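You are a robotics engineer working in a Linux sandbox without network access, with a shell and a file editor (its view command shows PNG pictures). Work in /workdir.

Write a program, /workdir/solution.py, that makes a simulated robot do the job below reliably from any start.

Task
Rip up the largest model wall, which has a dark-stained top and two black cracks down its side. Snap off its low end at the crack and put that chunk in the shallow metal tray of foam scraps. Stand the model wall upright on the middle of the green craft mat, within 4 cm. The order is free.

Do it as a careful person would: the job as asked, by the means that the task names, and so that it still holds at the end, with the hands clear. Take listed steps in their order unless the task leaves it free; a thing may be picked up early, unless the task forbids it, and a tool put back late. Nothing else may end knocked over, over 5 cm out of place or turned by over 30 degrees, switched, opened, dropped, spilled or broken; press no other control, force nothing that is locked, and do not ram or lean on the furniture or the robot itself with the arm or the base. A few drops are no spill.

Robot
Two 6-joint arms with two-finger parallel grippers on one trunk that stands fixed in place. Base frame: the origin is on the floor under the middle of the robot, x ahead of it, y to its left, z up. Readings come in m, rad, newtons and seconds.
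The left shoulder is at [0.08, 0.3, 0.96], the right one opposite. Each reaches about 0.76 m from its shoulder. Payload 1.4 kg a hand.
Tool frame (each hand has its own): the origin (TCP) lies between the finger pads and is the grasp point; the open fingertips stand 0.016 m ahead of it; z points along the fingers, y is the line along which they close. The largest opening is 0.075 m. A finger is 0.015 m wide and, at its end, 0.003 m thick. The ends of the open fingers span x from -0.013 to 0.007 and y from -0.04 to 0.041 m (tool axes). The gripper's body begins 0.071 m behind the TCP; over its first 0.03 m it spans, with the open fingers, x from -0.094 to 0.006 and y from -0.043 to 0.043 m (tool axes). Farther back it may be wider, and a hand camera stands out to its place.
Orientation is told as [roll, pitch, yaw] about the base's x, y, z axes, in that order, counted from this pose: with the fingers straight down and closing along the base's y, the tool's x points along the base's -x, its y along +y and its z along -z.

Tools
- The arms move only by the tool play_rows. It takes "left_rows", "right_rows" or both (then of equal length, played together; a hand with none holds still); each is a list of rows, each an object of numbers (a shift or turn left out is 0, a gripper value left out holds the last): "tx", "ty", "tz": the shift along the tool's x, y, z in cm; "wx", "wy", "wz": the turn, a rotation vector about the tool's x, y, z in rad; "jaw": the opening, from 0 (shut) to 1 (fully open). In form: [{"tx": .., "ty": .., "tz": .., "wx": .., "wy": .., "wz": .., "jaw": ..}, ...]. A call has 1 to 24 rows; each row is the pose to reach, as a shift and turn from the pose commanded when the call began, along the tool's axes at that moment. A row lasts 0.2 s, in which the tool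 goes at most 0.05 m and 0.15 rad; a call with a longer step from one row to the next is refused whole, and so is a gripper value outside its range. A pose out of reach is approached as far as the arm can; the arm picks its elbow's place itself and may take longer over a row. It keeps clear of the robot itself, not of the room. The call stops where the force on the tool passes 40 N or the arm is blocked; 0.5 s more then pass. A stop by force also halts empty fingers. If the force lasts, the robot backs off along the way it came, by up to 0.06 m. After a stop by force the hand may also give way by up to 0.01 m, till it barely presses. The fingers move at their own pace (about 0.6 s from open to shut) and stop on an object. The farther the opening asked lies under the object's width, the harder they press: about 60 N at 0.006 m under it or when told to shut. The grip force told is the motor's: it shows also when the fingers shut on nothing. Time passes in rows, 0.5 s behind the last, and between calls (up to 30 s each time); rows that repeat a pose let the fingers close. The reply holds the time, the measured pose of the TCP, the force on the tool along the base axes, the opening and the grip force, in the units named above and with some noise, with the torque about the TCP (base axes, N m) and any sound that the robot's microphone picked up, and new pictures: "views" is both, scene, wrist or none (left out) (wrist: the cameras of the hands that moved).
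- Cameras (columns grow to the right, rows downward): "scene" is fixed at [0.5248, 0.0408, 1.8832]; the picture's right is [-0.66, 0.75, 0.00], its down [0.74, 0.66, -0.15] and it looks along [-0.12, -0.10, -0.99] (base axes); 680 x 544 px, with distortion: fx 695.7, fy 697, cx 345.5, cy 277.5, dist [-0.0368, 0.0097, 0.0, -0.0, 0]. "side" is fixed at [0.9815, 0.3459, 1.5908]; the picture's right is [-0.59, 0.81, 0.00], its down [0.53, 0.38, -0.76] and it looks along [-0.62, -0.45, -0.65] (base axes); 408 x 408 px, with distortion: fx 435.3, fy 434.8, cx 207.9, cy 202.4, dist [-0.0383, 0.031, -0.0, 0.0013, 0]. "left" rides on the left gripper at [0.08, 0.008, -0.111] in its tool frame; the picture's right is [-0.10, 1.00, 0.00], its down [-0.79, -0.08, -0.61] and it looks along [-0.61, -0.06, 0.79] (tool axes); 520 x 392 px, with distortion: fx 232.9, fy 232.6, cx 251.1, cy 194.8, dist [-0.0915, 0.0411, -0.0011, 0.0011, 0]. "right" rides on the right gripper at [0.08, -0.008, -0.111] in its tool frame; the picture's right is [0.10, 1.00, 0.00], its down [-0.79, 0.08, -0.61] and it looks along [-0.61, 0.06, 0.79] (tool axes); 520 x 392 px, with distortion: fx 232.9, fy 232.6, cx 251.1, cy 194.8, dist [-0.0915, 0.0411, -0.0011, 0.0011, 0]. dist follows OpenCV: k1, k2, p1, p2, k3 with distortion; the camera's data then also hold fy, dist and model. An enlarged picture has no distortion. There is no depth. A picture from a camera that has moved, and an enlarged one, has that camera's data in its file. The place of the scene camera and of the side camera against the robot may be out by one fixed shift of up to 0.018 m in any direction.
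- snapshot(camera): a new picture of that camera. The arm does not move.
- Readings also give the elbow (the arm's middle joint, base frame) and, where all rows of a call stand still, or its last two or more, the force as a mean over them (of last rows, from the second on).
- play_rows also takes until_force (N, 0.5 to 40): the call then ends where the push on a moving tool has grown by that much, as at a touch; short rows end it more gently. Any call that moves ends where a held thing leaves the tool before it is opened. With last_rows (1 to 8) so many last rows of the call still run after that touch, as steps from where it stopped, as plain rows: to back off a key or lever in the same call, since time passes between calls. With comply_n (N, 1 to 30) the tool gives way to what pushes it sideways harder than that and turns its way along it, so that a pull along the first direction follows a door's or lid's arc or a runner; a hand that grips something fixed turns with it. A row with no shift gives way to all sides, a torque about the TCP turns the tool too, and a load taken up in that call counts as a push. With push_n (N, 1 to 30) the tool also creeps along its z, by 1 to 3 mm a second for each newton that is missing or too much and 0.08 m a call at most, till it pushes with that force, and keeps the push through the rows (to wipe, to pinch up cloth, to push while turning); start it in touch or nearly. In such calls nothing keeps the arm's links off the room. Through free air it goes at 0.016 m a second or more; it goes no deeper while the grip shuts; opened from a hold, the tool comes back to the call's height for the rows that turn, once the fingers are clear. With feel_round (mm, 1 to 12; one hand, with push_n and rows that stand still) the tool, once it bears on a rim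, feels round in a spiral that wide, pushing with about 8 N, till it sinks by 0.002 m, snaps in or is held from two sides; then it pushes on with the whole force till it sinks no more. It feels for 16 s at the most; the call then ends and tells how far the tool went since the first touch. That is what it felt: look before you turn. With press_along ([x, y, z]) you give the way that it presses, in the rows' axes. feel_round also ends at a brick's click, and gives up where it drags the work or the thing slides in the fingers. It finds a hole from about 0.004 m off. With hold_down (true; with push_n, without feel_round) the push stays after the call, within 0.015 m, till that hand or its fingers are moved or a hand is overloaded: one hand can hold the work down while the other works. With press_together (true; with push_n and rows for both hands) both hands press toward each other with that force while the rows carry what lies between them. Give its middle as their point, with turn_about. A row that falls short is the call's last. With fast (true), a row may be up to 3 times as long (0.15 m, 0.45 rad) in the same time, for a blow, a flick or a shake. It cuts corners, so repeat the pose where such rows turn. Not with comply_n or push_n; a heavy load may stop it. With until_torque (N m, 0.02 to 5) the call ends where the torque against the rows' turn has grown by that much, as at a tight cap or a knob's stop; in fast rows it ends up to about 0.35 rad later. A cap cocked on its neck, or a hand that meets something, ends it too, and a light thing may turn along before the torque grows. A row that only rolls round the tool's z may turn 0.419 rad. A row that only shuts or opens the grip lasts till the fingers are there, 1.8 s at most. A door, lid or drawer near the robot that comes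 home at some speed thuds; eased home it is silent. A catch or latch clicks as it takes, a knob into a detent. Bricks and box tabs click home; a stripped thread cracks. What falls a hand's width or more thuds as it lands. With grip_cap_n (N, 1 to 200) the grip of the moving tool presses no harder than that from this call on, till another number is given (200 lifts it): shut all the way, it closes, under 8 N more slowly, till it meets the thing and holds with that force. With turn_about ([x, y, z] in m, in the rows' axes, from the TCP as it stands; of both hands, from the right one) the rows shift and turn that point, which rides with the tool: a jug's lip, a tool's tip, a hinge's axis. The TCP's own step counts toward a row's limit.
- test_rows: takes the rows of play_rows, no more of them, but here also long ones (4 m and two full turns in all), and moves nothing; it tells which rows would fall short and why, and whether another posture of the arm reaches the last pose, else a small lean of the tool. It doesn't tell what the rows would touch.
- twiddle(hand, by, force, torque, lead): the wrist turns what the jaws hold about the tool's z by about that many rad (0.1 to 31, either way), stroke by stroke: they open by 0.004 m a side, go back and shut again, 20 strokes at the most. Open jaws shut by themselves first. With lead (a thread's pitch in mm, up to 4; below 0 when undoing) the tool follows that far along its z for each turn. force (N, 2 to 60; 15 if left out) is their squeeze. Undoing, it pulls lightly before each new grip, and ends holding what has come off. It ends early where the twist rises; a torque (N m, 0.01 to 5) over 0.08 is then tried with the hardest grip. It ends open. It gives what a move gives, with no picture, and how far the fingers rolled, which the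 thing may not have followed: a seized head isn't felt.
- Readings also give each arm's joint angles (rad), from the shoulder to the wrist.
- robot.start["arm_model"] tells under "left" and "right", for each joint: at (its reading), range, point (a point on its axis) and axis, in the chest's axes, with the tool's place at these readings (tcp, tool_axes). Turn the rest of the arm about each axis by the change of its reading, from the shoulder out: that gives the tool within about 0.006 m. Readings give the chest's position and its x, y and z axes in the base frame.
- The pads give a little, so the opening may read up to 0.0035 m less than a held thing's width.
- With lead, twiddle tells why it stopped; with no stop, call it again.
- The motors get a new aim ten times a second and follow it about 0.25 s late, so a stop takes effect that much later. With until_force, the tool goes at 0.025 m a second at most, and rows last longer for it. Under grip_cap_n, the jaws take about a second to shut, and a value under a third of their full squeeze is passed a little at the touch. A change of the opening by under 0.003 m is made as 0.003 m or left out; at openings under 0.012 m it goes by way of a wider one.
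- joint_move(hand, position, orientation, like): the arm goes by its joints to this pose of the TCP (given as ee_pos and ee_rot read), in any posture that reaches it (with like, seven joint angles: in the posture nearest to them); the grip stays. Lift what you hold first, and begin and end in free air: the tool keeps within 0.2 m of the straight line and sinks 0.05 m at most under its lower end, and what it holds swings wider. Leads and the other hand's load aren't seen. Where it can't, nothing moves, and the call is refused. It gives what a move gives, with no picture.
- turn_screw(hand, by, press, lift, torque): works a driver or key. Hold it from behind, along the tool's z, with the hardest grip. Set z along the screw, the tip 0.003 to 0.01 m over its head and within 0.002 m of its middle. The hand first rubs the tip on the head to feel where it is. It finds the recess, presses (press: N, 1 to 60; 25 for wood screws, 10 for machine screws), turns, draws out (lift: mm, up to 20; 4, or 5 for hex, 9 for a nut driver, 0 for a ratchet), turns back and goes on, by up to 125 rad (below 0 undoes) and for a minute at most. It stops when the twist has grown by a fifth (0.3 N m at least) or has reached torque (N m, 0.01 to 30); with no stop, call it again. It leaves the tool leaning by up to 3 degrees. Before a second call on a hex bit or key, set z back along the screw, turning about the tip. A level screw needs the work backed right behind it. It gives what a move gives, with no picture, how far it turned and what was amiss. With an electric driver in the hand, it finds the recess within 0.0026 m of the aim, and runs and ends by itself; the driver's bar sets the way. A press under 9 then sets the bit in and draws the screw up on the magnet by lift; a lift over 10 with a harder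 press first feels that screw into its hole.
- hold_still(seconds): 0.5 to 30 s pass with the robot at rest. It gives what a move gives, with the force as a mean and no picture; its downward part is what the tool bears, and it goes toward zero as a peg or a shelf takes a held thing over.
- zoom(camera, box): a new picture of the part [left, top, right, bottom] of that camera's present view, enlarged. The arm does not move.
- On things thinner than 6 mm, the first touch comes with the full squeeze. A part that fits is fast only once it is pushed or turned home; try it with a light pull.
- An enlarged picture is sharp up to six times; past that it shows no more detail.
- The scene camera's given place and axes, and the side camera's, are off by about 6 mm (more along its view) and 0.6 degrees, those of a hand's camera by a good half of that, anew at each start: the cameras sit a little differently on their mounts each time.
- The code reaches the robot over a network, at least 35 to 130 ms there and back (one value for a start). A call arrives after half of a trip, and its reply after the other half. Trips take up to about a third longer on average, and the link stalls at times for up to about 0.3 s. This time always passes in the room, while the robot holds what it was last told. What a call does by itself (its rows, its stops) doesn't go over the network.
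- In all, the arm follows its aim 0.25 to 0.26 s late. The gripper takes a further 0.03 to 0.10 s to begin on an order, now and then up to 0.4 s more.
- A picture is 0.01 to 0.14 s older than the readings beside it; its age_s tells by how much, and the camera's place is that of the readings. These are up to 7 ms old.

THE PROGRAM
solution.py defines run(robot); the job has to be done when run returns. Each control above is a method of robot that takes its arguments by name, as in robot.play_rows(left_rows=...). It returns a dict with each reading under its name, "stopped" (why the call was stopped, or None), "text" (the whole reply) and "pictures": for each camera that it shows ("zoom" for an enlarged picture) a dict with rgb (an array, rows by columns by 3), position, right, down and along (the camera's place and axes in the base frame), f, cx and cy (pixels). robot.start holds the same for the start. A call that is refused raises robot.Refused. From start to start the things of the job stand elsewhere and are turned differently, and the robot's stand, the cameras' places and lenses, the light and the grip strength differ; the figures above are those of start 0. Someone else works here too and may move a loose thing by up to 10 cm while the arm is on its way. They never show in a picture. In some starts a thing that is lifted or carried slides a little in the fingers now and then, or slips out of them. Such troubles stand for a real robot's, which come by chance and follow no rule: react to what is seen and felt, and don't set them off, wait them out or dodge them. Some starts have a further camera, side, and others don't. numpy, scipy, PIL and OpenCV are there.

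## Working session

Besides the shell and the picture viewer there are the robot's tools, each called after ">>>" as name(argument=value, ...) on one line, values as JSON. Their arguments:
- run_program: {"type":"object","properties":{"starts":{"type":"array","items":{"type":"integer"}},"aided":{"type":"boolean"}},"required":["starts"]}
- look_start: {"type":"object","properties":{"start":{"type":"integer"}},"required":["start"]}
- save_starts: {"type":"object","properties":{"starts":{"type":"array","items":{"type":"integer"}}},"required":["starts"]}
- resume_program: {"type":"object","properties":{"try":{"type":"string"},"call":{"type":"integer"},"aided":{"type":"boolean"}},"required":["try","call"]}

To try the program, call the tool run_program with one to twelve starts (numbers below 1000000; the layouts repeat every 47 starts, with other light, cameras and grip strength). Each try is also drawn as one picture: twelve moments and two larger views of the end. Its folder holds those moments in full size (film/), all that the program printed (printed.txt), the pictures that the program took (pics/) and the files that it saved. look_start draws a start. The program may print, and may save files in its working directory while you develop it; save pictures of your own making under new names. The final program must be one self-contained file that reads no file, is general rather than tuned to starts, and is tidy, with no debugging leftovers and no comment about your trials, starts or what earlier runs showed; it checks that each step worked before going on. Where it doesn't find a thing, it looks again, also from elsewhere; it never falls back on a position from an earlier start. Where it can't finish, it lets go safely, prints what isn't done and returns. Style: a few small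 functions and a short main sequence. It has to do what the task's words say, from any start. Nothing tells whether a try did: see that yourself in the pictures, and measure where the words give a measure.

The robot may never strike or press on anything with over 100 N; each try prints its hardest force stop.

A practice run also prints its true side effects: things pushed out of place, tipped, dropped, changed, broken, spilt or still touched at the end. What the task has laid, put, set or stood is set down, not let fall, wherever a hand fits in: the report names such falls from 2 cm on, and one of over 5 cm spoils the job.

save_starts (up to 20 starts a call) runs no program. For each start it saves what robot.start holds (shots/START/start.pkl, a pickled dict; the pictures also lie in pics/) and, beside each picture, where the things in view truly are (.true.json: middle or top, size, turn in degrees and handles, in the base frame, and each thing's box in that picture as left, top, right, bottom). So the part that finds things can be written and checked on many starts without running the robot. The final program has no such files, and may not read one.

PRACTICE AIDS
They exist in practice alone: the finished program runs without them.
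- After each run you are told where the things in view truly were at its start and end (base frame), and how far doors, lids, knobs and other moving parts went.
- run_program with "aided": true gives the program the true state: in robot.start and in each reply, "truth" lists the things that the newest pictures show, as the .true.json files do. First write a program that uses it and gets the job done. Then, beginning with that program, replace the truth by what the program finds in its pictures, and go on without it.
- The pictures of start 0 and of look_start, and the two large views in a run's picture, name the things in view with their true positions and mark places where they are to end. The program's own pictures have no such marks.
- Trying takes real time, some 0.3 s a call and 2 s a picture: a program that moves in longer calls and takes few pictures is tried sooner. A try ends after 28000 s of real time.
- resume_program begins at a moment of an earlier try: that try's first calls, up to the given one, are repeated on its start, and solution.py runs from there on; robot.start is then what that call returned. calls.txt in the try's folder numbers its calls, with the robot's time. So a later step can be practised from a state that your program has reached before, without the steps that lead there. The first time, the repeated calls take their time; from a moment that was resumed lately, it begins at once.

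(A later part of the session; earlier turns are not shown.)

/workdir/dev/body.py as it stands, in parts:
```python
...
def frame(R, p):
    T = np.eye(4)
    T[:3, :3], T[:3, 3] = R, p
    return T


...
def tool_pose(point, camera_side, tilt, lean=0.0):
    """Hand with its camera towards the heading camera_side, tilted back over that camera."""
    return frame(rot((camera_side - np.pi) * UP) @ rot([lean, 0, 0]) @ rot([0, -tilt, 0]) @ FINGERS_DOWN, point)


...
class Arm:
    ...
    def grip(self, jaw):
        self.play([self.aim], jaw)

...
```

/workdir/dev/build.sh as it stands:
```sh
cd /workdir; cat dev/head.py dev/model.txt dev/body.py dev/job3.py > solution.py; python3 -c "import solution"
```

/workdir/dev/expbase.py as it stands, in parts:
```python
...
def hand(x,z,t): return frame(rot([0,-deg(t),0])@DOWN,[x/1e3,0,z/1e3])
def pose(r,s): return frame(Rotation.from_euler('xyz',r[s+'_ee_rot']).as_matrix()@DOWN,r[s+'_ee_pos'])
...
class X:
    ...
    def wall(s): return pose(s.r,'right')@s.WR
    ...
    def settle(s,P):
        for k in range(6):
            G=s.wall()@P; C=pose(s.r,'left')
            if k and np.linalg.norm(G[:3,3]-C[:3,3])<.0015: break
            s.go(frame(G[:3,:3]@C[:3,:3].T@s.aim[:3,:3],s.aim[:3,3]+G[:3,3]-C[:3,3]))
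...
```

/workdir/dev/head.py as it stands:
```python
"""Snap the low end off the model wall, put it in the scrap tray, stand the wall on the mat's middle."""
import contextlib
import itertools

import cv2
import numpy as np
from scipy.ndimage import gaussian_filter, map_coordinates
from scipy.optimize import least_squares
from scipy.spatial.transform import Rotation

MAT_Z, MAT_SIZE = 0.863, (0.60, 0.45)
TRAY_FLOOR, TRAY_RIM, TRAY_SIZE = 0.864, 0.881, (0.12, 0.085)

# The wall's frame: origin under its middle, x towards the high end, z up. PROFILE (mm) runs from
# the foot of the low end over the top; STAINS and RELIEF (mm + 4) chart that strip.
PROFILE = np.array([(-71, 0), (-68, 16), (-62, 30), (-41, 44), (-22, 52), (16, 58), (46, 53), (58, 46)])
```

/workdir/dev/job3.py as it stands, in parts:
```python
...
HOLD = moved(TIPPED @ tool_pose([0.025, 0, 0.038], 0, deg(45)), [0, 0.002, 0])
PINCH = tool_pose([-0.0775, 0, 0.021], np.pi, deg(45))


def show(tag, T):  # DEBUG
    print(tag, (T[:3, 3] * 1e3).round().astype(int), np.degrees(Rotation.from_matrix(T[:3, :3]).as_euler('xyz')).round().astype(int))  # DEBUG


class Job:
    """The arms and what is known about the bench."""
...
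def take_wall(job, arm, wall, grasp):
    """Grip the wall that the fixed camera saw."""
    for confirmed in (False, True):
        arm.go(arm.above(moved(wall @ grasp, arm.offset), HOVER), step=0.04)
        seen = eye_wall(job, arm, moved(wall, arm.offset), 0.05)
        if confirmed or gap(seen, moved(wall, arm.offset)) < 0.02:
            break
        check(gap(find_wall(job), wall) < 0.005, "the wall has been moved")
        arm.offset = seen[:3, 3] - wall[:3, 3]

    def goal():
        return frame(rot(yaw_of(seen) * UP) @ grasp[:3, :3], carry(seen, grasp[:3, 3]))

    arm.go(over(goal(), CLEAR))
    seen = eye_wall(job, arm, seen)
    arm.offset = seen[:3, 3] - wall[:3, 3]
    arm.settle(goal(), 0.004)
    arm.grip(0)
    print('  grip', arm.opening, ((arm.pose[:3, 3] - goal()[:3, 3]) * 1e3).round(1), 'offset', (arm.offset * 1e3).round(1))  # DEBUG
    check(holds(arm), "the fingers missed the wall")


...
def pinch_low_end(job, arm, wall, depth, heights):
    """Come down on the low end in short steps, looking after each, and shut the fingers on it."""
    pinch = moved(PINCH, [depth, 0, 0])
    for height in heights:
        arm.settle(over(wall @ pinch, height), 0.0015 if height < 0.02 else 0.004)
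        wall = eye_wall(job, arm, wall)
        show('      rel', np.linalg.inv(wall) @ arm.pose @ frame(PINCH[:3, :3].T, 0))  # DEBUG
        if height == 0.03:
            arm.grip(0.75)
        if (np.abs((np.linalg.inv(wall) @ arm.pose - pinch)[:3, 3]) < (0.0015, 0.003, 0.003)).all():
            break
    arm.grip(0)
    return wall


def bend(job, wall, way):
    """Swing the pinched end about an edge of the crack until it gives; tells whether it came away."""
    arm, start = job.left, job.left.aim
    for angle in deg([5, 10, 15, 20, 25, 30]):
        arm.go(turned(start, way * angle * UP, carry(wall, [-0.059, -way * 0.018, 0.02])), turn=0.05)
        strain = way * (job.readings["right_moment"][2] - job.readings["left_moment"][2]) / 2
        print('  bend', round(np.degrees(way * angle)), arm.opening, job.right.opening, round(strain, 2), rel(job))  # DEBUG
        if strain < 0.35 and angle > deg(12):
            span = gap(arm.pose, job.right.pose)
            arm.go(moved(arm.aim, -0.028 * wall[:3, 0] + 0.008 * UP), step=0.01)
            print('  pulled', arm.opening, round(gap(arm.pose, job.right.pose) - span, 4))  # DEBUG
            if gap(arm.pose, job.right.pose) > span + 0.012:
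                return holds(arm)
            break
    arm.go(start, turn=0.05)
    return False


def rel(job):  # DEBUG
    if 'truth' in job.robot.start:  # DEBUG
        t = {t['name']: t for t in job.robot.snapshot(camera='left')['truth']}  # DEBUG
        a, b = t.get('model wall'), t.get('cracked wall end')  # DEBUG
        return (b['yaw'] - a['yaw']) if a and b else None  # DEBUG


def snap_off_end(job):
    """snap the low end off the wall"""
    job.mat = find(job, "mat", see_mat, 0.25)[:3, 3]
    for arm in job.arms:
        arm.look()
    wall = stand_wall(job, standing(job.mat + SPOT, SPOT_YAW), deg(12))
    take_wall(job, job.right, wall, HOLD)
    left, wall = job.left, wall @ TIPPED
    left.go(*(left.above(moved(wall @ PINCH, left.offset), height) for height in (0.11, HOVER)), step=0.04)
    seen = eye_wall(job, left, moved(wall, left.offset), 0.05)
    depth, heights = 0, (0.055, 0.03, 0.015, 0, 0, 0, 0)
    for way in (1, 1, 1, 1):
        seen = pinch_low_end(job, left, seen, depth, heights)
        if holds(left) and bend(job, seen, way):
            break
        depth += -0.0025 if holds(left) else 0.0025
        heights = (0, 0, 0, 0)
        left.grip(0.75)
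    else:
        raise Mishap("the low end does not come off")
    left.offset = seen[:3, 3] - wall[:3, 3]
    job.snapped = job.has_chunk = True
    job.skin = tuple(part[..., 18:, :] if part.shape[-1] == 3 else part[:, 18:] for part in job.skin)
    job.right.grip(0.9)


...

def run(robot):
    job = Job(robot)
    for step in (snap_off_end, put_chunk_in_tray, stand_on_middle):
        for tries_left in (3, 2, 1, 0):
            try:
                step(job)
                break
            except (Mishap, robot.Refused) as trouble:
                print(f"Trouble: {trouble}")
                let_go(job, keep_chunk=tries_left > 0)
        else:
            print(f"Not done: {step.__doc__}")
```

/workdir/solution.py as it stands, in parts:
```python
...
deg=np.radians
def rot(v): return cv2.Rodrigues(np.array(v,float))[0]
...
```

```bash
cd /workdir && python3 - <<'EOF'
import re
h=open('dev/head.py').read()+open('dev/model.txt').read()+open('dev/body.py').read()+open('dev/job3.py').read()
h=h.replace("PINCH = tool_pose([-0.0775, 0, 0.021]","PINCH = tool_pose([-0.0825, 0, 0.023]")
h=h.replace("def show(tag, T):  # DEBUG\n","def show(tag, T):  # DEBUG\n    if 'rel' not in tag: return\n")
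h=re.sub(r".*print\('   sink'.*\n","",h); h=re.sub(r".*print\(f'   cal.*\n","",h); h=re.sub(r".*print\('  grip'.*\n","",h)
h=h.replace("        show('      rel', np.linalg.inv(wall) @ arm.pose @ frame(PINCH[:3, :3].T, 0))  # DEBUG\n","")
h=h.replace("    arm.grip(0)\n    return wall\n","    show(f'rel {rel(job)}', np.linalg.inv(wall) @ arm.pose @ frame(PINCH[:3, :3].T, 0))\n    arm.grip(0)\n    print(arm.opening, job.readings['left_finger_force'])\n    return wall\n")
h=h.replace("return (b['yaw'] - a['yaw']) if a and b else None","return (b['yaw'] - a['yaw'], a['tilt'], b['tilt']) if a and b else None")
h=h.replace("print('  bend', round(np.degrees(way * angle)), arm.opening, job.right.opening, round(strain, 2), rel(job))","print(' b', round(np.degrees(way * angle)), round(strain, 2), rel(job), end='')")
h=h.replace("for way in (1, 1, 1, 1):","for way in (1, 1):")
h=h[:h.index("def run(robot):")]+'''def run(robot):
    job = Job(robot)
    try: snap_off_end(job); print('SNAPPED')
    except Mishap as e: print(e)
'''
open('solution.py','w').write(h)
EOF
python3 -c "import solution"
```

```text
(no output)
```

>>> run_program(starts=[0,1,17,22,54,2,5], aided=true)

```text
start 0: the program ran to its end; ended at 83 s after 63 calls; force stops 0; side effects: wall/end is still touched; picture: runs/024_start0/film.png
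truly, at the start (base frame, m): cracked wall end middle [0.461, -0.107, 0.881], turned -20.0 degrees; scrap tray middle [0.518, 0.143, 0.871], turned 83.0 degrees; model wall middle [0.521, -0.131, 0.896], turned -20.0 degrees; middle of the craft mat top [0.612, -0.254, 0.863], turned 90.0 degrees; red paint brush middle [0.409, -0.232, 0.867], turned 91.0 degrees; black paint bottle middle [0.45, 0.25, 0.909], turned 65.0 degrees; white paint bottle middle [0.458, 0.308, 0.909], turned 77.0 degrees; grey paint bottle middle [0.45, 0.366, 0.909], turned 89.0 degrees; lid middle [0.45, 0.25, 0.953], turned 65.0 degrees; lid middle [0.458, 0.308, 0.953], turned 77.0 degrees; lid middle [0.45, 0.366, 0.953], turned 89.0 degrees; umber paint bottle middle [0.458, 0.424, 0.909], turned 101.0 degrees; lid middle [0.458, 0.424, 0.953], turned 101.0 degrees; ochre paint bottle middle [0.45, 0.482, 0.909], turned 113.0 degrees; lid middle [0.45, 0.482, 0.953], turned 113.0 degrees; foam offcut middle [0.534, 0.181, 0.869], turned -7.0 degrees
truly, at the end (base frame, m): cracked wall end middle [0.456, -0.059, 0.882], turned -73.0 degrees; scrap tray middle [0.518, 0.143, 0.871], turned 83.0 degrees; model wall middle [0.468, -0.149, 0.895], turned -87.0 degrees; middle of the craft mat top [0.612, -0.254, 0.863], turned 90.0 degrees; long palette middle [0.493, -0.016, 0.864], turned 90.0 degrees; red paint brush middle [0.409, -0.232, 0.867], turned 91.0 degrees; square palette middle [0.548, -0.088, 0.864], turned 90.0 degrees; foam offcut middle [0.504, 0.109, 0.869], turned -7.0 degrees; craft mat middle [0.612, -0.254, 0.861], turned 90.0 degrees; foam offcut middle [0.534, 0.111, 0.869], turned -7.0 degrees; rinse tin middle [0.628, -0.035, 0.901], turned 90.0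 degrees; foam offcut middle [0.534, 0.181, 0.869], turned -7.0 degrees; dryer heat switch middle [0.531, -0.424, 0.902], slid to 0.01 (shut 0.0, open 0.02); blue mop brush middle [0.736, -0.21, 0.868], turned 94.0 degrees; black paint bottle middle [0.45, 0.25, 0.909], turned 65.0 degrees; lid middle [0.45, 0.25, 0.953], turned 65.0 degrees
truly, parts that move: dryer heat switch slides from 0 (shut) to 20 (open) mm: 10 at the start, 10 to 10 on the way, 10 at the end; dryer speed switch slides from 0 (shut) to 20 (open) mm: 0 at the start, 0 to 0 on the way, 0 at the end
plan left [180  55   0   0]
   !! left [-0.    -0.001 -0.026] [-1.6, -0.4, -3.3] []
rel (2.0, 7, 7) [-82   0  24] [0 0 0]
0.0357 60.2
 b 5 0.06 (3.0, 7, 6) b 10 0.27 (7.0, 7, 6) b 15 0.08 (13.0, 7, 6)  pulled 0.0357 0.0242
SNAPPED

start 1: the program ran to its end; ended at 83 s after 69 calls; force stops 0; side effects: craft mat is still touched; wall is still touched; picture: runs/024_start1/film.png
truly, at the start (base frame, m): cracked wall end middle [0.592, -0.066, 0.88], turned -105.0 degrees; scrap tray middle [0.488, 0.176, 0.871], turned 7.0 degrees; model wall middle [0.575, -0.128, 0.895], turned -105.0 degrees; middle of the craft mat top [0.612, -0.204, 0.863], turned 90.0 degrees; red paint brush middle [0.409, -0.182, 0.867], turned 91.0 degrees; black paint bottle middle [0.45, 0.3, 0.909], turned 65.0 degrees; lid middle [0.45, 0.3, 0.953], turned 65.0 degrees; white paint bottle middle [0.458, 0.358, 0.909], turned 77.0 degrees; lid middle [0.458, 0.358, 0.953], turned 77.0 degrees; grey paint bottle middle [0.45, 0.416, 0.909], turned 89.0 degrees; foam offcut middle [0.452, 0.181, 0.869], turned -82.0 degrees; dryer speed switch middle [0.537, -0.426, 0.91], slid to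 0.0 (shut 0.0, open 0.02); lid middle [0.45, 0.416, 0.953], turned 89.0 degrees; foam offcut middle [0.461, 0.153, 0.869], turned -83.0 degrees; umber paint bottle middle [0.458, 0.474, 0.909], turned 101.0 degrees; craft mat middle [0.612, -0.204, 0.861], turned 90.0 degrees
truly, at the end (base frame, m): cracked wall end middle [0.475, -0.04, 0.883], turned -88.0 degrees; scrap tray middle [0.488, 0.176, 0.871], turned 7.0 degrees; model wall middle [0.474, -0.104, 0.898], turned -88.0 degrees; middle of the craft mat top [0.612, -0.204, 0.863], turned 90.0 degrees; long palette middle [0.493, 0.034, 0.864], turned 90.0 degrees; red paint brush middle [0.409, -0.182, 0.867], turned 91.0 degrees; square palette middle [0.546, -0.038, 0.864], turned 89.0 degrees; foam offcut middle [0.43, 0.082, 0.861], turned 140.0 degrees; craft mat middle [0.612, -0.204, 0.861], turned 90.0 degrees; foam offcut middle [0.461, 0.153, 0.869], turned -83.0 degrees; rinse tin middle [0.628, 0.015, 0.901], turned 90.0 degrees; foam offcut middle [0.452, 0.181, 0.869], turned -82.0 degrees; foam offcut middle [0.529, 0.17, 0.869], turned -83.0 degrees; dryer heat switch middle [0.531, -0.374, 0.902], slid to 0.01 (shut 0.0, open 0.02); blue mop brush middle [0.736, -0.16, 0.868], turned 94.0 degrees; dryer speed switch middle [0.537, -0.426, 0.91], slid to 0.0 (shut 0.0, open 0.02)
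truly, parts that move: dryer speed switch slides from 0 (shut) to 20 (open) mm: 0 at the start, 0 to 0 on the way, 0 at the end; dryer heat switch slides from 0 (shut) to 20 (open) mm: 10 at the start, 10 to 10 on the way, 10 at the end
plan right [ 0 45  0  0]
rel (0.0, 8, 8) [-80   0  23] [0 0 0]
0.0359 49.6
 b 5 0.45 (0.0, 9, 9) b 10 0.63 (1.0, 9, 9) b 15 0.71 (1.0, 10, 10)   !! left [-0.003  0.    -0.006] [0.5, -1.2, 0.1] ['stopped in row 2 (left hand): the held thing left the tool; the commanded pose is now the measured one']
the left arm was stopped: stopped in row 2 (left hand): the held thing left the tool; the commanded pose is now the measured one

start 17: the program ran to its end; ended at 129 s after 109 calls; force stops 0; side effects: wall is still touched; picture: runs/024_start17/film.png
truly, at the start (base frame, m): cracked wall end middle [0.619, -0.153, 0.88], turned 10.0 degrees; scrap tray middle [0.593, 0.141, 0.871], turned 16.0 degrees; model wall middle [0.682, -0.142, 0.895], turned 10.0 degrees; middle of the craft mat top [0.662, -0.254, 0.863], turned 90.0 degrees; red paint brush middle [0.459, -0.232, 0.867], turned 91.0 degrees; black paint bottle middle [0.5, 0.25, 0.909], turned 65.0 degrees; white paint bottle middle [0.508, 0.308, 0.909], turned 77.0 degrees; grey paint bottle middle [0.5, 0.366, 0.909], turned 89.0 degrees; lid middle [0.5, 0.25, 0.953], turned 65.0 degrees; lid middle [0.508, 0.308, 0.953], turned 77.0 degrees; lid middle [0.5, 0.366, 0.953], turned 89.0 degrees; dryer heat switch middle [0.581, -0.424, 0.902], slid to 0.01 (shut 0.0, open 0.02); umber paint bottle middle [0.508, 0.424, 0.909], turned 101.0 degrees; lid middle [0.508, 0.424, 0.953], turned 101.0 degrees; dryer speed switch middle [0.587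, -0.476, 0.91], slid to 0.0 (shut 0.0, open 0.02); ochre paint bottle middle [0.5, 0.482, 0.909], turned 113.0 degrees
truly, at the end (base frame, m): cracked wall end middle [0.506, -0.082, 0.883], turned -85.0 degrees; scrap tray middle [0.593, 0.141, 0.871], turned 16.0 degrees; model wall middle [0.509, -0.146, 0.899], turned -85.0 degrees; middle of the craft mat top [0.662, -0.254, 0.863], turned 90.0 degrees; long palette middle [0.543, -0.016, 0.864], turned 90.0 degrees; red paint brush middle [0.459, -0.232, 0.867], turned 91.0 degrees; foam offcut middle [0.48, 0.032, 0.861], turned 140.0 degrees; square palette middle [0.598, -0.088, 0.864], turned 90.0 degrees; rinse tin middle [0.678, -0.035, 0.901], turned 90.0 degrees; craft mat middle [0.662, -0.254, 0.861], turned 90.0 degrees; foam offcut middle [0.569, 0.114, 0.869], turned -74.0 degrees; foam offcut middle [0.556, 0.141, 0.869], turned -74.0 degrees; foam offcut middle [0.634, 0.142, 0.869], turned -74.0 degrees; blue mop brush middle [0.786, -0.21, 0.868], turned 94.0 degrees; black paint bottle middle [0.5, 0.25, 0.909], turned 65.0 degrees; lid middle [0.5, 0.25, 0.953], turned 65.0 degrees
truly, parts that move: dryer heat switch slides from 0 (shut) to 20 (open) mm: 10 at the start, 10 to 10 on the way, 10 at the end; dryer speed switch slides from 0 (shut) to 20 (open) mm: 0 at the start, 0 to 0 on the way, 0 at the end
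plan right [180  55   0  30]
plan right [ 0 30 16  0]
rel (0.0, 10, 10) [-83   1  24] [1 0 1]
0.0361 60.1
 b 5 0.6 (1.0, 12, 12) b 10 1.25 (1.0, 13, 13) b 15 1.26 (1.0, 14, 14) b 20 1.66 (2.0, 14, 14) b 25 1.86 (2.0, 15, 15) b 30 2.1 (2.0, 16, 15)rel (0.0, 10, 10) [-86   0  25] [ 0  0 -1]
0.0 41.1
the low end does not come off

start 22: the program ran to its end; ended at 99 s after 74 calls; force stops 0; side effects: wall is still touched; picture: runs/024_start22/film.png
truly, at the start (base frame, m): cracked wall end middle [0.501, -0.209, 0.88], turned 71.0 degrees; scrap tray middle [0.547, 0.146, 0.871], turned -173.0 degrees; model wall middle [0.522, -0.148, 0.895], turned 71.0 degrees; middle of the craft mat top [0.662, -0.254, 0.863], turned 90.0 degrees; red paint brush middle [0.459, -0.232, 0.867], turned 91.0 degrees; black paint bottle middle [0.5, 0.25, 0.909], turned 65.0 degrees; white paint bottle middle [0.508, 0.308, 0.909], turned 77.0 degrees; grey paint bottle middle [0.5, 0.366, 0.909], turned 89.0 degrees; lid middle [0.5, 0.25, 0.953], turned 65.0 degrees; lid middle [0.508, 0.308, 0.953], turned 77.0 degrees; lid middle [0.5, 0.366, 0.953], turned 89.0 degrees; dryer heat switch middle [0.581, -0.424, 0.902], slid to 0.01 (shut 0.0, open 0.02); umber paint bottle middle [0.508, 0.424, 0.909], turned 101.0 degrees; foam offcut middle [0.506, 0.152, 0.869], turned 97.0 degrees; lid middle [0.508, 0.424, 0.953], turned 101.0 degrees; dryer speed switch middle [0.587, -0.476, 0.91], slid to 0.0 (shut 0.0, open 0.02)
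truly, at the end (base frame, m): cracked wall end middle [0.513, -0.088, 0.884], turned -86.0 degrees; scrap tray middle [0.547, 0.146, 0.871], turned -173.0 degrees; model wall middle [0.515, -0.152, 0.899], turned -86.0 degrees; middle of the craft mat top [0.662, -0.254, 0.863], turned 90.0 degrees; long palette middle [0.543, -0.016, 0.864], turned 90.0 degrees; red paint brush middle [0.459, -0.232, 0.867], turned 91.0 degrees; square palette middle [0.598, -0.088, 0.864], turned 90.0 degrees; craft mat middle [0.662, -0.254, 0.861], turned 90.0 degrees; rinse tin middle [0.678, -0.035, 0.901], turned 90.0 degrees; foam offcut middle [0.506, 0.152, 0.869], turned 97.0 degrees; foam offcut middle [0.583, 0.14, 0.869], turned 97.0 degrees; foam offcut middle [0.575, 0.169, 0.869], turned 97.0 degrees; dryer heat switch middle [0.581, -0.424, 0.902], slid to 0.01 (shut 0.0, open 0.02); blue mop brush middle [0.786, -0.21, 0.868], turned 94.0 degrees; dryer speed switch middle [0.587, -0.476, 0.91], slid to 0.0 (shut 0.0, open 0.02); black paint bottle middle [0.5, 0.25, 0.909], turned 65.0 degrees
truly, parts that move: dryer heat switch slides from 0 (shut) to 20 (open) mm: 10 at the start, 10 to 10 on the way, 10 at the end; dryer speed switch slides from 0 (shut) to 20 (open) mm: 0 at the start, 0 to 0 on the way, 0 at the end
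plan right [180  30   0  30]
plan right [ 0 30 16  0]
rel (0.0, 9, 9) [-81  -1  21] [0 0 1]
0.0359 60.2
 b 5 0.69 (0.0, 11, 11) b 10 0.79 (1.0, 12, 12)   !! left [-0.004  0.001 -0.011] [-2.1, 1.0, -1.5] ['stopped in row 2 (left hand): the held thing left the tool; the commanded pose is now the measured one']
the left arm was stopped: stopped in row 2 (left hand): the held thing left the tool; the commanded pose is now the measured one

start 54: the program ran to its end; ended at 13 s after 10 calls; force stops 0; side effects: none; picture: runs/024_start54/film.png
truly, at the start (base frame, m): cracked wall end middle [0.607, -0.113, 0.88], turned -168.0 degrees; scrap tray middle [0.585, 0.242, 0.871], turned 6.0 degrees; model wall middle [0.544, -0.125, 0.895], turned -168.0 degrees; middle of the craft mat top [0.662, -0.154, 0.863], turned 90.0 degrees; dryer heat switch middle [0.581, -0.324, 0.902], slid to 0.01 (shut 0.0, open 0.02); red paint brush middle [0.459, -0.132, 0.867], turned 91.0 degrees; black paint bottle middle [0.5, 0.35, 0.909], turned 65.0 degrees; dryer speed switch middle [0.587, -0.376, 0.91], slid to 0.0 (shut 0.0, open 0.02); lid middle [0.5, 0.35, 0.953], turned 65.0 degrees; white paint bottle middle [0.508, 0.408, 0.909], turned 77.0 degrees; lid middle [0.508, 0.408, 0.953], turned 77.0 degrees; foam offcut middle [0.549, 0.248, 0.869], turned -84.0 degrees; grey paint bottle middle [0.5, 0.466, 0.909], turned 89.0 degrees; hair dryer middle [0.637, -0.369, 0.9], turned 6.0 degrees; lid middle [0.5, 0.466, 0.953], turned 89.0 degrees; foam offcut middle [0.557, 0.219, 0.869], turned -84.0 degrees
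truly, at the end (base frame, m): cracked wall end middle [0.607, -0.113, 0.88], turned -168.0 degrees; scrap tray middle [0.585, 0.242, 0.871], turned 6.0 degrees; model wall middle [0.544, -0.125, 0.895], turned -168.0 degrees; middle of the craft mat top [0.662, -0.154, 0.863], turned 90.0 degrees; red paint brush middle [0.459, -0.132, 0.867], turned 91.0 degrees; craft mat middle [0.662, -0.154, 0.861], turned 90.0 degrees; square palette middle [0.598, 0.012, 0.864], turned 90.0 degrees; dryer heat switch middle [0.581, -0.324, 0.902], slid to 0.01 (shut 0.0, open 0.02); lid middle [0.5, 0.35, 0.953], turned 65.0 degrees; lid middle [0.508, 0.408, 0.953], turned 77.0 degrees; lid middle [0.5, 0.466, 0.953], turned 89.0 degrees; long palette middle [0.543, 0.084, 0.864], turned 90.0 degrees; black paint bottle middle [0.5, 0.35, 0.909], turned 65.0 degrees; white paint bottle middle [0.508, 0.408, 0.909], turned 77.0 degrees; dryer speed switch middle [0.587, -0.376, 0.91], slid to 0.0 (shut 0.0, open 0.02); grey paint bottle middle [0.5, 0.466, 0.909], turned 89.0 degrees
truly, parts that move: dryer heat switch slides from 0 (shut) to 20 (open) mm: 10 at the start, 10 to 10 on the way, 10 at the end; dryer speed switch slides from 0 (shut) to 20 (open) mm: 0 at the start, 0 to 0 on the way, 0 at the end
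plan right [ 0 45  0  0]
the wall is not where it was

start 2: the program ran to its end; ended at 77 s after 59 calls; force stops 0; side effects: wall is still touched; picture: runs/024_start2/film.png
truly, at the start (base frame, m): cracked wall end middle [0.556, -0.114, 0.883], turned -85.0 degrees; scrap tray middle [0.533, 0.123, 0.871], turned -9.0 degrees; model wall middle [0.561, -0.178, 0.896], turned -85.0 degrees; middle of the craft mat top [0.612, -0.254, 0.863], turned 90.0 degrees; red paint brush middle [0.409, -0.232, 0.867], turned 91.0 degrees; black paint bottle middle [0.45, 0.25, 0.909], turned 65.0 degrees; white paint bottle middle [0.458, 0.308, 0.909], turned 77.0 degrees; grey paint bottle middle [0.45, 0.366, 0.909], turned 89.0 degrees; lid middle [0.45, 0.25, 0.953], turned 65.0 degrees; lid middle [0.458, 0.308, 0.953], turned 77.0 degrees; lid middle [0.45, 0.366, 0.953], turned 89.0 degrees; umber paint bottle middle [0.458, 0.424, 0.909], turned 101.0 degrees; lid middle [0.458, 0.424, 0.953], turned 101.0 degrees; ochre paint bottle middle [0.45, 0.482, 0.909], turned 113.0 degrees; lid middle [0.45, 0.482, 0.953], turned 113.0 degrees; foam offcut middle [0.499, 0.138, 0.869], turned -99.0 degrees
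truly, at the end (base frame, m): cracked wall end middle [0.461, -0.079, 0.884], turned -91.0 degrees; scrap tray middle [0.533, 0.123, 0.871], turned -9.0 degrees; model wall middle [0.457, -0.143, 0.899], turned -91.0 degrees; middle of the craft mat top [0.612, -0.254, 0.863], turned 90.0 degrees; long palette middle [0.493, -0.016, 0.864], turned 90.0 degrees; red paint brush middle [0.409, -0.232, 0.867], turned 91.0 degrees; foam offcut middle [0.43, 0.032, 0.861], turned 140.0 degrees; square palette middle [0.548, -0.088, 0.864], turned 90.0 degrees; foam offcut middle [0.5, 0.108, 0.869], turned -99.0 degrees; rinse tin middle [0.628, -0.035, 0.901], turned 90.0 degrees; craft mat middle [0.612, -0.254, 0.861], turned 90.0 degrees; foam offcut middle [0.571, 0.106, 0.869], turned -99.0 degrees; foam offcut middle [0.499, 0.138, 0.869], turned -99.0 degrees; dryer heat switch middle [0.531, -0.424, 0.902], slid to 0.01 (shut 0.0, open 0.02); blue mop brush middle [0.736, -0.21, 0.868], turned 94.0 degrees; black paint bottle middle [0.45, 0.25, 0.909], turned 65.0 degrees
truly, parts that move: dryer heat switch slides from 0 (shut) to 20 (open) mm: 10 at the start, 10 to 10 on the way, 10 at the end
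plan right [ 0 30 10  0]
rel (0.0, 12, 12) [-83   1  21] [ 0  0 -1]
0.0355 52.7
   !! left [-0.003 -0.    -0.008] [0.5, -0.2, 0.1] ['stopped in row 2 (left hand): the held thing left the tool; the commanded pose is now the measured one']
the left arm was stopped: stopped in row 2 (left hand): the held thing left the tool; the commanded pose is now the measured one

start 5: the program ran to its end; ended at 97 s after 79 calls; force stops 0; side effects: wall is still touched; picture: runs/024_start5/film.png
truly, at the start (base frame, m): cracked wall end middle [0.367, -0.004, 0.88], turned 3.0 degrees; scrap tray middle [0.52, 0.23, 0.871], turned 180.0 degrees; model wall middle [0.431, -0.001, 0.895], turned 3.0 degrees; middle of the craft mat top [0.612, -0.154, 0.863], turned 90.0 degrees; dryer heat switch middle [0.531, -0.324, 0.902], slid to 0.01 (shut 0.0, open 0.02); black paint bottle middle [0.45, 0.35, 0.909], turned 65.0 degrees; lid middle [0.45, 0.35, 0.953], turned 65.0 degrees; red paint brush middle [0.409, -0.132, 0.867], turned 91.0 degrees; foam offcut middle [0.48, 0.241, 0.869], turned 90.0 degrees; white paint bottle middle [0.458, 0.408, 0.909], turned 77.0 degrees; lid middle [0.458, 0.408, 0.953], turned 77.0 degrees; hair dryer middle [0.587, -0.369, 0.9], turned 6.0 degrees; grey paint bottle middle [0.45, 0.466, 0.909], turned 89.0 degrees; lid middle [0.45, 0.466, 0.953], turned 89.0 degrees; foam offcut middle [0.55, 0.25, 0.869], turned 90.0 degrees; craft mat middle [0.612, -0.154, 0.861], turned 90.0 degrees
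truly, at the end (base frame, m): cracked wall end middle [0.473, 0.02, 0.883], turned -88.0 degrees; scrap tray middle [0.52, 0.23, 0.871], turned 180.0 degrees; model wall middle [0.472, -0.045, 0.898], turned -88.0 degrees; middle of the craft mat top [0.612, -0.154, 0.863], turned 90.0 degrees; long palette middle [0.493, 0.084, 0.864], turned 90.0 degrees; red paint brush middle [0.409, -0.132, 0.867], turned 91.0 degrees; foam offcut middle [0.43, 0.132, 0.861], turned 140.0 degrees; square palette middle [0.548, 0.012, 0.864], turned 90.0 degrees; craft mat middle [0.612, -0.154, 0.861], turned 90.0 degrees; rinse tin middle [0.628, 0.065, 0.901], turned 90.0 degrees; foam offcut middle [0.48, 0.241, 0.869], turned 90.0 degrees; foam offcut middle [0.555, 0.22, 0.869], turned 90.0 degrees; foam offcut middle [0.55, 0.25, 0.869], turned 90.0 degrees; blue mop brush middle [0.736, -0.11, 0.868], turned 94.0 degrees; dryer heat switch middle [0.531, -0.324, 0.902], slid to 0.01 (shut 0.0, open 0.02); black paint bottle middle [0.45, 0.35, 0.909], turned 65.0 degrees
truly, parts that move: dryer heat switch slides from 0 (shut) to 20 (open) mm: 10 at the start, 10 to 10 on the way, 10 at the end; dryer speed switch slides from 0 (shut) to 20 (open) mm: 0 at the start, 0 to 0 on the way, 0 at the end
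plan left [180  30   0   0]
rel (0.0, 8, 8) [-82   1  22] [1 0 1]
0.0359 60.1
 b 5 0.6 (1.0, 9, 9) b 10 0.85 (1.0, 10, 10) b 15 0.92 (1.0, 10, 9)   !! left [-0.006  0.001 -0.017] [0.1, 0.8, -0.8] ['stopped in row 2 (left hand): the held thing left the tool; the commanded pose is now the measured one']
the left arm was stopped: stopped in row 2 (left hand): the held thing left the tool; the commanded pose is now the measured one
```

```bash
cd /workdir && cp solution.py dev/exp9.py && python3 - <<'EOF'
h=open('dev/exp9.py').read()
h=h[:h.index("def run(robot):")]+'''
import inspect
class Spy:
    def __init__(s, robot): s.r=robot; s.n=0; s.last=None
    def __getattr__(s, k): return getattr(s.r, k)
    def play_rows(s, **kw):
        rep=s.r.play_rows(**kw); s.n+=1
        side='left' if 'left_rows' in kw else 'right'
        t={t['name']:t for t in s.r.snapshot(camera=side)['truth']}; a,b=t.get('model wall'),t.get('cracked wall end')
        if a and b:
            d=(rot([0,0,deg(a['yaw'])]).T@(np.array(b['centre'])-a['centre'])*1e3).round().astype(int).tolist()
            now=(d,b['yaw']-a['yaw'],a['tilt'],b['tilt'],a['centre'][2])
            if now!=s.last: print(s.n,side[0],[f.function for f in inspect.stack()[2:4]],*now,rep[side+'_force'],rep[side+'_gripper_width'])
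            s.last=now
        return rep
def run(robot):
    job = Job(Spy(robot))
    try: snap_off_end(job); print('SNAPPED')
    except Mishap as e: print(e)
'''
open('solution.py','w').write(h)
EOF
python3 -c "import solution"
```

```text
(no output)
```

>>> run_program(starts=[0], aided=true)

```text
start 0: the program ran to its end; ended at 84 s after 98 calls; force stops 0; side effects: wall is still touched; picture: runs/025_start0/film.png
truly, at the start (base frame, m): cracked wall end middle [0.461, -0.107, 0.881], turned -20.0 degrees; scrap tray middle [0.518, 0.143, 0.871], turned 83.0 degrees; model wall middle [0.521, -0.131, 0.896], turned -20.0 degrees; middle of the craft mat top [0.612, -0.254, 0.863], turned 90.0 degrees; red paint brush middle [0.409, -0.232, 0.867], turned 91.0 degrees; black paint bottle middle [0.45, 0.25, 0.909], turned 65.0 degrees; white paint bottle middle [0.458, 0.308, 0.909], turned 77.0 degrees; grey paint bottle middle [0.45, 0.366, 0.909], turned 89.0 degrees; lid middle [0.45, 0.25, 0.953], turned 65.0 degrees; lid middle [0.458, 0.308, 0.953], turned 77.0 degrees; lid middle [0.45, 0.366, 0.953], turned 89.0 degrees; umber paint bottle middle [0.458, 0.424, 0.909], turned 101.0 degrees; lid middle [0.458, 0.424, 0.953], turned 101.0 degrees; ochre paint bottle middle [0.45, 0.482, 0.909], turned 113.0 degrees; lid middle [0.45, 0.482, 0.953], turned 113.0 degrees; foam offcut middle [0.534, 0.181, 0.869], turned -7.0 degrees
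truly, at the end (base frame, m): cracked wall end middle [0.469, -0.087, 0.883], turned -87.0 degrees; scrap tray middle [0.518, 0.143, 0.871], turned 83.0 degrees; model wall middle [0.469, -0.152, 0.898], turned -87.0 degrees; middle of the craft mat top [0.612, -0.254, 0.863], turned 90.0 degrees; long palette middle [0.493, -0.016, 0.864], turned 90.0 degrees; red paint brush middle [0.409, -0.232, 0.867], turned 91.0 degrees; square palette middle [0.548, -0.089, 0.864], turned 90.0 degrees; foam offcut middle [0.43, 0.032, 0.861], turned 140.0 degrees; craft mat middle [0.612, -0.254, 0.861], turned 90.0 degrees; rinse tin middle [0.628, -0.035, 0.901], turned 90.0 degrees; foam offcut middle [0.504, 0.109, 0.869], turned -7.0 degrees; foam offcut middle [0.534, 0.111, 0.869], turned -7.0 degrees; dryer heat switch middle [0.531, -0.424, 0.902], slid to 0.01 (shut 0.0, open 0.02); foam offcut middle [0.534, 0.181, 0.869], turned -7.0 degrees; blue mop brush middle [0.736, -0.21, 0.868], turned 94.0 degrees; dryer speed switch middle [0.537, -0.476, 0.91], slid to 0.0 (shut 0.0, open 0.02)
truly, parts that move: dryer heat switch slides from 0 (shut) to 20 (open) mm: 10 at the start, 10 to 10 on the way, 10 at the end; dryer speed switch slides from 0 (shut) to 20 (open) mm: 0 at the start, 0 to 0 on the way, 0 at the end
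1 r ['go', 'park'] [-65, 2, -15] 0.0 4 4 0.896 [-2.8, -1.4, -3.4] 0.0749
plan left [180  55   0   0]
11 l ['grip', 'take_wall'] [-64, 0, -16] 0.0 1 1 0.897 [-3.6, 4.2, 0.5] 0.0364
12 l ['go', 'stand_wall'] [-63, 0, -18] 0.0 4 4 0.9 [6.3, -3.9, 2.0] 0.036
13 l ['touch_down', 'stand_wall'] [-63, 0, -19] 0.0 4 4 0.899 [2.7, -2.1, 3.8] 0.036
14 l ['grip', 'stand_wall'] [-64, 0, -15] 0.0 0 0 0.895 [-1.2, -0.9, 0.5] 0.0672
21 r ['grip', 'take_wall'] [-65, 2, -15] 0.0 6 6 0.897 [-1.2, -0.9, 2.2] 0.0364
22 l ['go', 'snap_off_end'] [-65, 1, -15] 0.0 6 6 0.897 [2.7, -0.5, 3.5] 0.0749
24 l ['go', 'settle'] [-64, 1, -15] 0.0 6 6 0.897 [0.2, 0.2, 1.2] 0.0749
rel (0.0, 6, 6) [-83   0  25] [1 1 1]
38 l ['grip', 'pinch_low_end'] [-64, 2, -15] 0.0 6 6 0.897 [1.9, -0.5, 0.1] 0.0357
0.0357 60.3
39 l ['go', 'bend'] [-64, 2, -15] 1.0 7 7 0.897 [3.7, 0.7, -0.5] 0.0357
 b 5 0.62 (1.0, 7, 7)40 l ['go', 'bend'] [-65, 3, -15] 0.0 9 9 0.898 [0.2, 0.8, -0.5] 0.0
   !! left [-0.004  0.002 -0.016] [0.2, 0.8, -0.5] ['stopped in row 2 (left hand): the held thing left the tool; the commanded pose is now the measured one']
the left arm was stopped: stopped in row 2 (left hand): the held thing left the tool; the commanded pose is now the measured one
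```

```bash
cd /workdir && ls runs/024_start0/pics | grep png | tr '\n' ' '; echo; cat runs/024_start0/calls.txt | tr '\n' ';' | sed 's/play_rows/p/g; s/snapshot/S/g'; echo; ls runs/024_start0/film
```

```text
000_left.png 000_right.png 000_scene.png 000_side.png 006_scene.png 007_right.png 008_left.png 009_scene.png 012_left.png 016_scene.png 018_left.png 021_left.png 035_scene.png 037_right.png 040_right.png 047_left.png 051_left.png 053_left.png 059_left.png 065_left.png 066_left.png 069_left.png 072_left.png 074_left.png 
1 2.0 s p;2 3.4 s p;3 5.4 s p;4 6.8 s p;5 7.0 s S;6 7.8 s S;7 8.0 s S;8 8.1 s S;9 13.8 s p;10 13.9 s S;11 15.7 s p;12 19.0 s p;13 19.1 s S;14 23.3 s p;15 23.4 s S;16 25.6 s p;17 25.7 s S;18 27.4 s p;19 28.4 s p;20 29.2 s p;21 30.9 s p;22 35.6 s p;23 37.4 s p;24 39.2 s p;25 40.6 s p;26 42.2 s p;27 46.5 s p;28 46.5 s S;29 51.5 s p;30 51.6 s S;31 53.5 s p;32 53.6 s S;33 56.2 s p;34 57.0 s p;35 58.8 s p;36 63.2 s p;37 63.3 s S;38 64.6 s p;39 65.4 s p;40 66.2 s p;41 66.3 s S;42 67.8 s p;43 67.9 s S;44 68.9 s p;45 70.3 s p;46 71.1 s p;47 71.9 s p;48 72.0 s S;49 73.2 s p;50 74.1 s p;51 74.8 s p;52 75.7 s p;53 75.8 s S;54 76.0 s S;55 77.5 s p;56 78.5 s p;57 78.6 s S;58 79.6 s p;59 79.7 s S;60 80.7 s p;61 80.8 s S;62 82.0 s p;63 83.0 s p;
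00_0s.png
01_7s.png
02_8s.png
03_19s.png
04_26s.png
05_31s.png
06_46s.png
07_47s.png
08_57s.png
09_69s.png
10_74s.png
11_83s.png
```

```bash
cd /workdir && cat dev/expbase.py > solution.py && cat >> solution.py <<'EOF'

def tr(robot,cam,tag):
    r=robot.snapshot(camera=cam); t={t['name']:t for t in r['truth']}; a,b=t.get('model wall'),t.get('cracked wall end')
    print(tag,(rot([0,0,deg(a['yaw'])]).T@(np.array(b['centre'])-a['centre'])*1e3).round(1).tolist(),a['yaw'],b['yaw'],a['tilt'],b['tilt'],a['foot_top_z'],b['foot_top_z'],b['size'],r['left_force'],r['right_force'])
def run(robot):
    tr(robot,'right','now')
    for k in range(2):
        robot.play_rows(right_rows=[dict(ty=1.5*(-1)**k*i) for i in (1,2)]); tr(robot,'right','drag')
    robot.play_rows(right_rows=[dict(tx=-.707*k,tz=-.707*k) for k in (1,2,3)]); tr(robot,'right','lift')
EOF
```

```text
(no output)
```

>>> resume_program(try="024_start0", call=35, aided=true)

```text
start 0: the program crashed; ended at 59 s after 1 calls; force stops 0; side effects: wall is still touched; picture: runs/026_start0/film.png
truly, at the start (base frame, m): cracked wall end middle [0.461, -0.107, 0.881], turned -20.0 degrees; scrap tray middle [0.518, 0.143, 0.871], turned 83.0 degrees; model wall middle [0.521, -0.131, 0.896], turned -20.0 degrees; middle of the craft mat top [0.612, -0.254, 0.863], turned 90.0 degrees; red paint brush middle [0.409, -0.232, 0.867], turned 91.0 degrees; black paint bottle middle [0.45, 0.25, 0.909], turned 65.0 degrees; white paint bottle middle [0.458, 0.308, 0.909], turned 77.0 degrees; grey paint bottle middle [0.45, 0.366, 0.909], turned 89.0 degrees; lid middle [0.45, 0.25, 0.953], turned 65.0 degrees; lid middle [0.458, 0.308, 0.953], turned 77.0 degrees; lid middle [0.45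, 0.366, 0.953], turned 89.0 degrees; umber paint bottle middle [0.458, 0.424, 0.909], turned 101.0 degrees; lid middle [0.458, 0.424, 0.953], turned 101.0 degrees; ochre paint bottle middle [0.45, 0.482, 0.909], turned 113.0 degrees; lid middle [0.45, 0.482, 0.953], turned 113.0 degrees; foam offcut middle [0.534, 0.181, 0.869], turned -7.0 degrees
truly, at the end (base frame, m): cracked wall end middle [0.461, -0.084, 0.883], turned -84.0 degrees; scrap tray middle [0.518, 0.143, 0.871], turned 83.0 degrees; model wall middle [0.464, -0.149, 0.897], turned -87.0 degrees; middle of the craft mat top [0.612, -0.254, 0.863], turned 90.0 degrees; red paint brush middle [0.409, -0.232, 0.867], turned 91.0 degrees; square palette middle [0.548, -0.088, 0.864], turned 90.0 degrees; long palette middle [0.493, -0.016, 0.864], turned 90.0 degrees; lid middle [0.45, 0.366, 0.953], turned 89.0 degrees; craft mat middle [0.612, -0.254, 0.861], turned 90.0 degrees; lid middle [0.458, 0.308, 0.953], turned 77.0 degrees; lid middle [0.458, 0.424, 0.953], turned 101.0 degrees; grey paint bottle middle [0.45, 0.366, 0.909], turned 89.0 degrees; lid middle [0.45, 0.25, 0.953], turned 65.0 degrees; white paint bottle middle [0.458, 0.308, 0.909], turned 77.0 degrees; lid middle [0.45, 0.482, 0.953], turned 113.0 degrees; umber paint bottle middle [0.458, 0.424, 0.909], turned 101.0 degrees
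truly, parts that move: dryer heat switch slides from 0 (shut) to 20 (open) mm: 10 at the start, 10 to 10 on the way, 10 at the end; dryer speed switch slides from 0 (shut) to 20 (open) mm: 0 at the start, 0 to 0 on the way, 0 at the end
Traceback (most recent call last):
  File "solution.py", line 58, in run
    tr(robot,'right','now')
    ~~^^^^^^^^^^^^^^^^^^^^^
  File "solution.py", line 56, in tr
    print(tag,(rot([0,0,deg(a['yaw'])]).T@(np.array(b['centre'])-a['centre'])*1e3).round(1).tolist(),a['yaw'],b['yaw'],a['tilt'],b['tilt'],a['foot_top_z'],b['foot_top_z'],b['size'],r['left_force'],r['right_force'])
                                                                                                                                                                                     ~^^^^^^^^^^^^^^
KeyError: 'left_force'
```

```bash
cd /workdir && cat dev/expbase.py > solution.py && cat >> solution.py <<'EOF'

def tr(robot,cam,tag,r0):
    r=robot.snapshot(camera=cam); t={t['name']:t for t in r['truth']}; a,b=t.get('model wall'),t.get('cracked wall end')
    print(tag,(rot([0,0,deg(a['yaw'])]).T@(np.array(b['centre'])-a['centre'])*1e3).round(1).tolist(),a['yaw'],b['yaw'],a['tilt'],b['tilt'],a['foot_top_z'],b['foot_top_z'],r0['left_force'],r0['left_ee_pos'])
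def run(robot):
    r=robot.start; tr(robot,'left','now',r)
    def mv(v):
        d=pose(r,'left')[:3,:3].T@np.array(v)*100
        return robot.play_rows(left_rows=[dict(zip(('tx','ty','tz'),(d*k/3).tolist())) for k in (1,2,3)])
    for v in ([0,0,.04],[0,0,-.04],[0,0,-.015],[.02,0,0],[-.04,0,0],[0,0,.04]):
        r=mv(v); tr(robot,'left',str(v),r)
EOF
```

```text
(no output)
```

>>> resume_program(try="024_start0", call=22, aided=true)

```text
start 0: the program ran to its end; ended at 44 s after 13 calls; force stops 0; side effects: wall is still touched; picture: runs/027_start0/film.png
truly, at the start (base frame, m): cracked wall end middle [0.461, -0.107, 0.881], turned -20.0 degrees; scrap tray middle [0.518, 0.143, 0.871], turned 83.0 degrees; model wall middle [0.521, -0.131, 0.896], turned -20.0 degrees; middle of the craft mat top [0.612, -0.254, 0.863], turned 90.0 degrees; red paint brush middle [0.409, -0.232, 0.867], turned 91.0 degrees; black paint bottle middle [0.45, 0.25, 0.909], turned 65.0 degrees; white paint bottle middle [0.458, 0.308, 0.909], turned 77.0 degrees; grey paint bottle middle [0.45, 0.366, 0.909], turned 89.0 degrees; lid middle [0.45, 0.25, 0.953], turned 65.0 degrees; lid middle [0.458, 0.308, 0.953], turned 77.0 degrees; lid middle [0.45, 0.366, 0.953], turned 89.0 degrees; umber paint bottle middle [0.458, 0.424, 0.909], turned 101.0 degrees; lid middle [0.458, 0.424, 0.953], turned 101.0 degrees; ochre paint bottle middle [0.45, 0.482, 0.909], turned 113.0 degrees; lid middle [0.45, 0.482, 0.953], turned 113.0 degrees; foam offcut middle [0.534, 0.181, 0.869], turned -7.0 degrees
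truly, at the end (base frame, m): cracked wall end middle [0.451, -0.08, 0.907], turned -85.0 degrees; scrap tray middle [0.518, 0.143, 0.871], turned 83.0 degrees; model wall middle [0.454, -0.143, 0.925], turned -87.0 degrees; middle of the craft mat top [0.612, -0.254, 0.863], turned 90.0 degrees; red paint brush middle [0.409, -0.232, 0.867], turned 91.0 degrees; square palette middle [0.548, -0.088, 0.864], turned 90.0 degrees; long palette middle [0.493, -0.016, 0.864], turned 90.0 degrees; craft mat middle [0.612, -0.254, 0.861], turned 90.0 degrees; rinse tin middle [0.628, -0.035, 0.901], turned 90.0 degrees; dryer heat switch middle [0.531, -0.424, 0.902], slid to 0.01 (shut 0.0, open 0.02); foam offcut middle [0.504, 0.109, 0.869], turned -7.0 degrees; foam offcut middle [0.534, 0.111, 0.869], turned -7.0 degrees; dryer speed switch middle [0.537, -0.476, 0.91], slid to 0.0 (shut 0.0, open 0.02); blue mop brush middle [0.736, -0.21, 0.868], turned 94.0 degrees; hair dryer middle [0.587, -0.469, 0.9], turned 6.0 degrees; foam offcut middle [0.534, 0.181, 0.869], turned -7.0 degrees
truly, parts that move: dryer heat switch slides from 0 (shut) to 20 (open) mm: 10 at the start, 10 to 10 on the way, 10 at the end; dryer speed switch slides from 0 (shut) to 20 (open) mm: 0 at the start, 0 to 0 on the way, 0 at the end
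now [-62.1, 0.2, -21.0] -87.0 -87.0 5 5 [0.867, 0.942] [0.866, 0.902] [1.6, -1.7, 1.1] [0.4654, -0.1566, 0.9241]
[0, 0, 0.04] [-63.1, 0.3, -20.0] -87.0 -87.0 5 5 [0.904, 0.979] [0.903, 0.939] [-8.3, 6.6, -3.7] [0.4661, -0.1558, 0.9605]
[0, 0, -0.04] [-63.1, 0.3, -20.0] -87.0 -87.0 5 5 [0.867, 0.942] [0.866, 0.901] [0.1, -0.8, 2.1] [0.4663, -0.1565, 0.9233]
[0, 0, -0.015] [-63.1, 0.3, -19.0] -87.0 -87.0 4 5 [0.863, 0.936] [0.863, 0.898] [4.6, -2.5, 6.3] [0.4669, -0.1579, 0.918]
[0.02, 0, 0] [-63.1, 0.3, -19.0] -87.0 -85.0 5 5 [0.863, 0.938] [0.863, 0.899] [-8.0, 5.6, 0.2] [0.4858, -0.1599, 0.9187]
[-0.04, 0, 0] [-62.0, 1.2, -21.0] -88.0 -85.0 8 8 [0.863, 0.943] [0.863, 0.901] [7.4, -5.0, 3.4] [0.4635, -0.1608, 0.9224]
[0, 0, 0.04] [-63.1, 0.3, -18.0] -87.0 -85.0 3 4 [0.889, 0.961] [0.889, 0.925] [-11.1, 8.8, -2.9] [0.4512, -0.1561, 0.9433]
```

```bash
cd /workdir && cat >> dev/expbase.py <<'EOF'
class Rt:
    """right hand, moved in the wall's frame"""
    def __init__(s,x): s.x=x; s.aim=pose(x.r,'right')
    def mv(s,v=(0,0,0),w=(0,0,0),c=(0,0,0)):
        x=s.x; W=x.wall(); R=rot(W[:3,:3]@deg(np.array(w,float))); c=(W@np.r_[np.array(c)/1e3,1])[:3]
        G=frame(R,c-R@c+W[:3,:3]@np.array(v)/1e3)@s.aim
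        D=inv(s.aim)@G; w=Rotation.from_matrix(D[:3,:3]).as_rotvec(); t=D[:3,3]
        n=int(max(np.linalg.norm(w)/.05,np.linalg.norm(t)/.006))+1
        x.r=x.robot.play_rows(right_rows=[dict(zip(("tx","ty","tz","wx","wy","wz"),(np.r_[100*t,w]*k/n).tolist())) for k in range(1,n+1)]); s.aim=G
        if x.r['stopped']: s.aim=pose(x.r,'right'); print(x.r['stopped'])
    def tr(s,tag):
        x=s.x; t={t['name']:t for t in x.robot.snapshot(camera='left')['truth']}; a,b=t.get('model wall'),t.get('cracked wall end')
        print(tag,(rot([0,0,deg(a['yaw'])]).T@(np.array(b['centre'])-a['centre'])*1e3).round().astype(int).tolist(),b['yaw']-a['yaw'],a['tilt'],b['tilt'],a['foot_top_z'][0],b['foot_top_z'][0],x.r['right_force'],'lag %.0f'%(1e3*(s.aim[2,3]-x.r['right_ee_pos'][2])))
EOF
cat dev/expbase.py > solution.py && cat >> solution.py <<'EOF'

def run(robot):
    x=X(robot,hand(-80,21,45)); x.grip(.7); x.settle(hand(-115,45,45))
    r=Rt(x); r.mv((0,0,25)); r.mv(w=(0,-8,0)); r.tr('air')
    r.mv((0,0,-20)); r.tr('down')
    for k in range(7):
        r.mv((0,0,-8)); r.tr('press')
        if k in (1,3,6):
            r.mv((0,25,0)); r.tr(' drag'); r.mv((0,-25,0))
    r.mv((0,0,70)); r.tr('air')
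EOF
```

```text
(no output)
```

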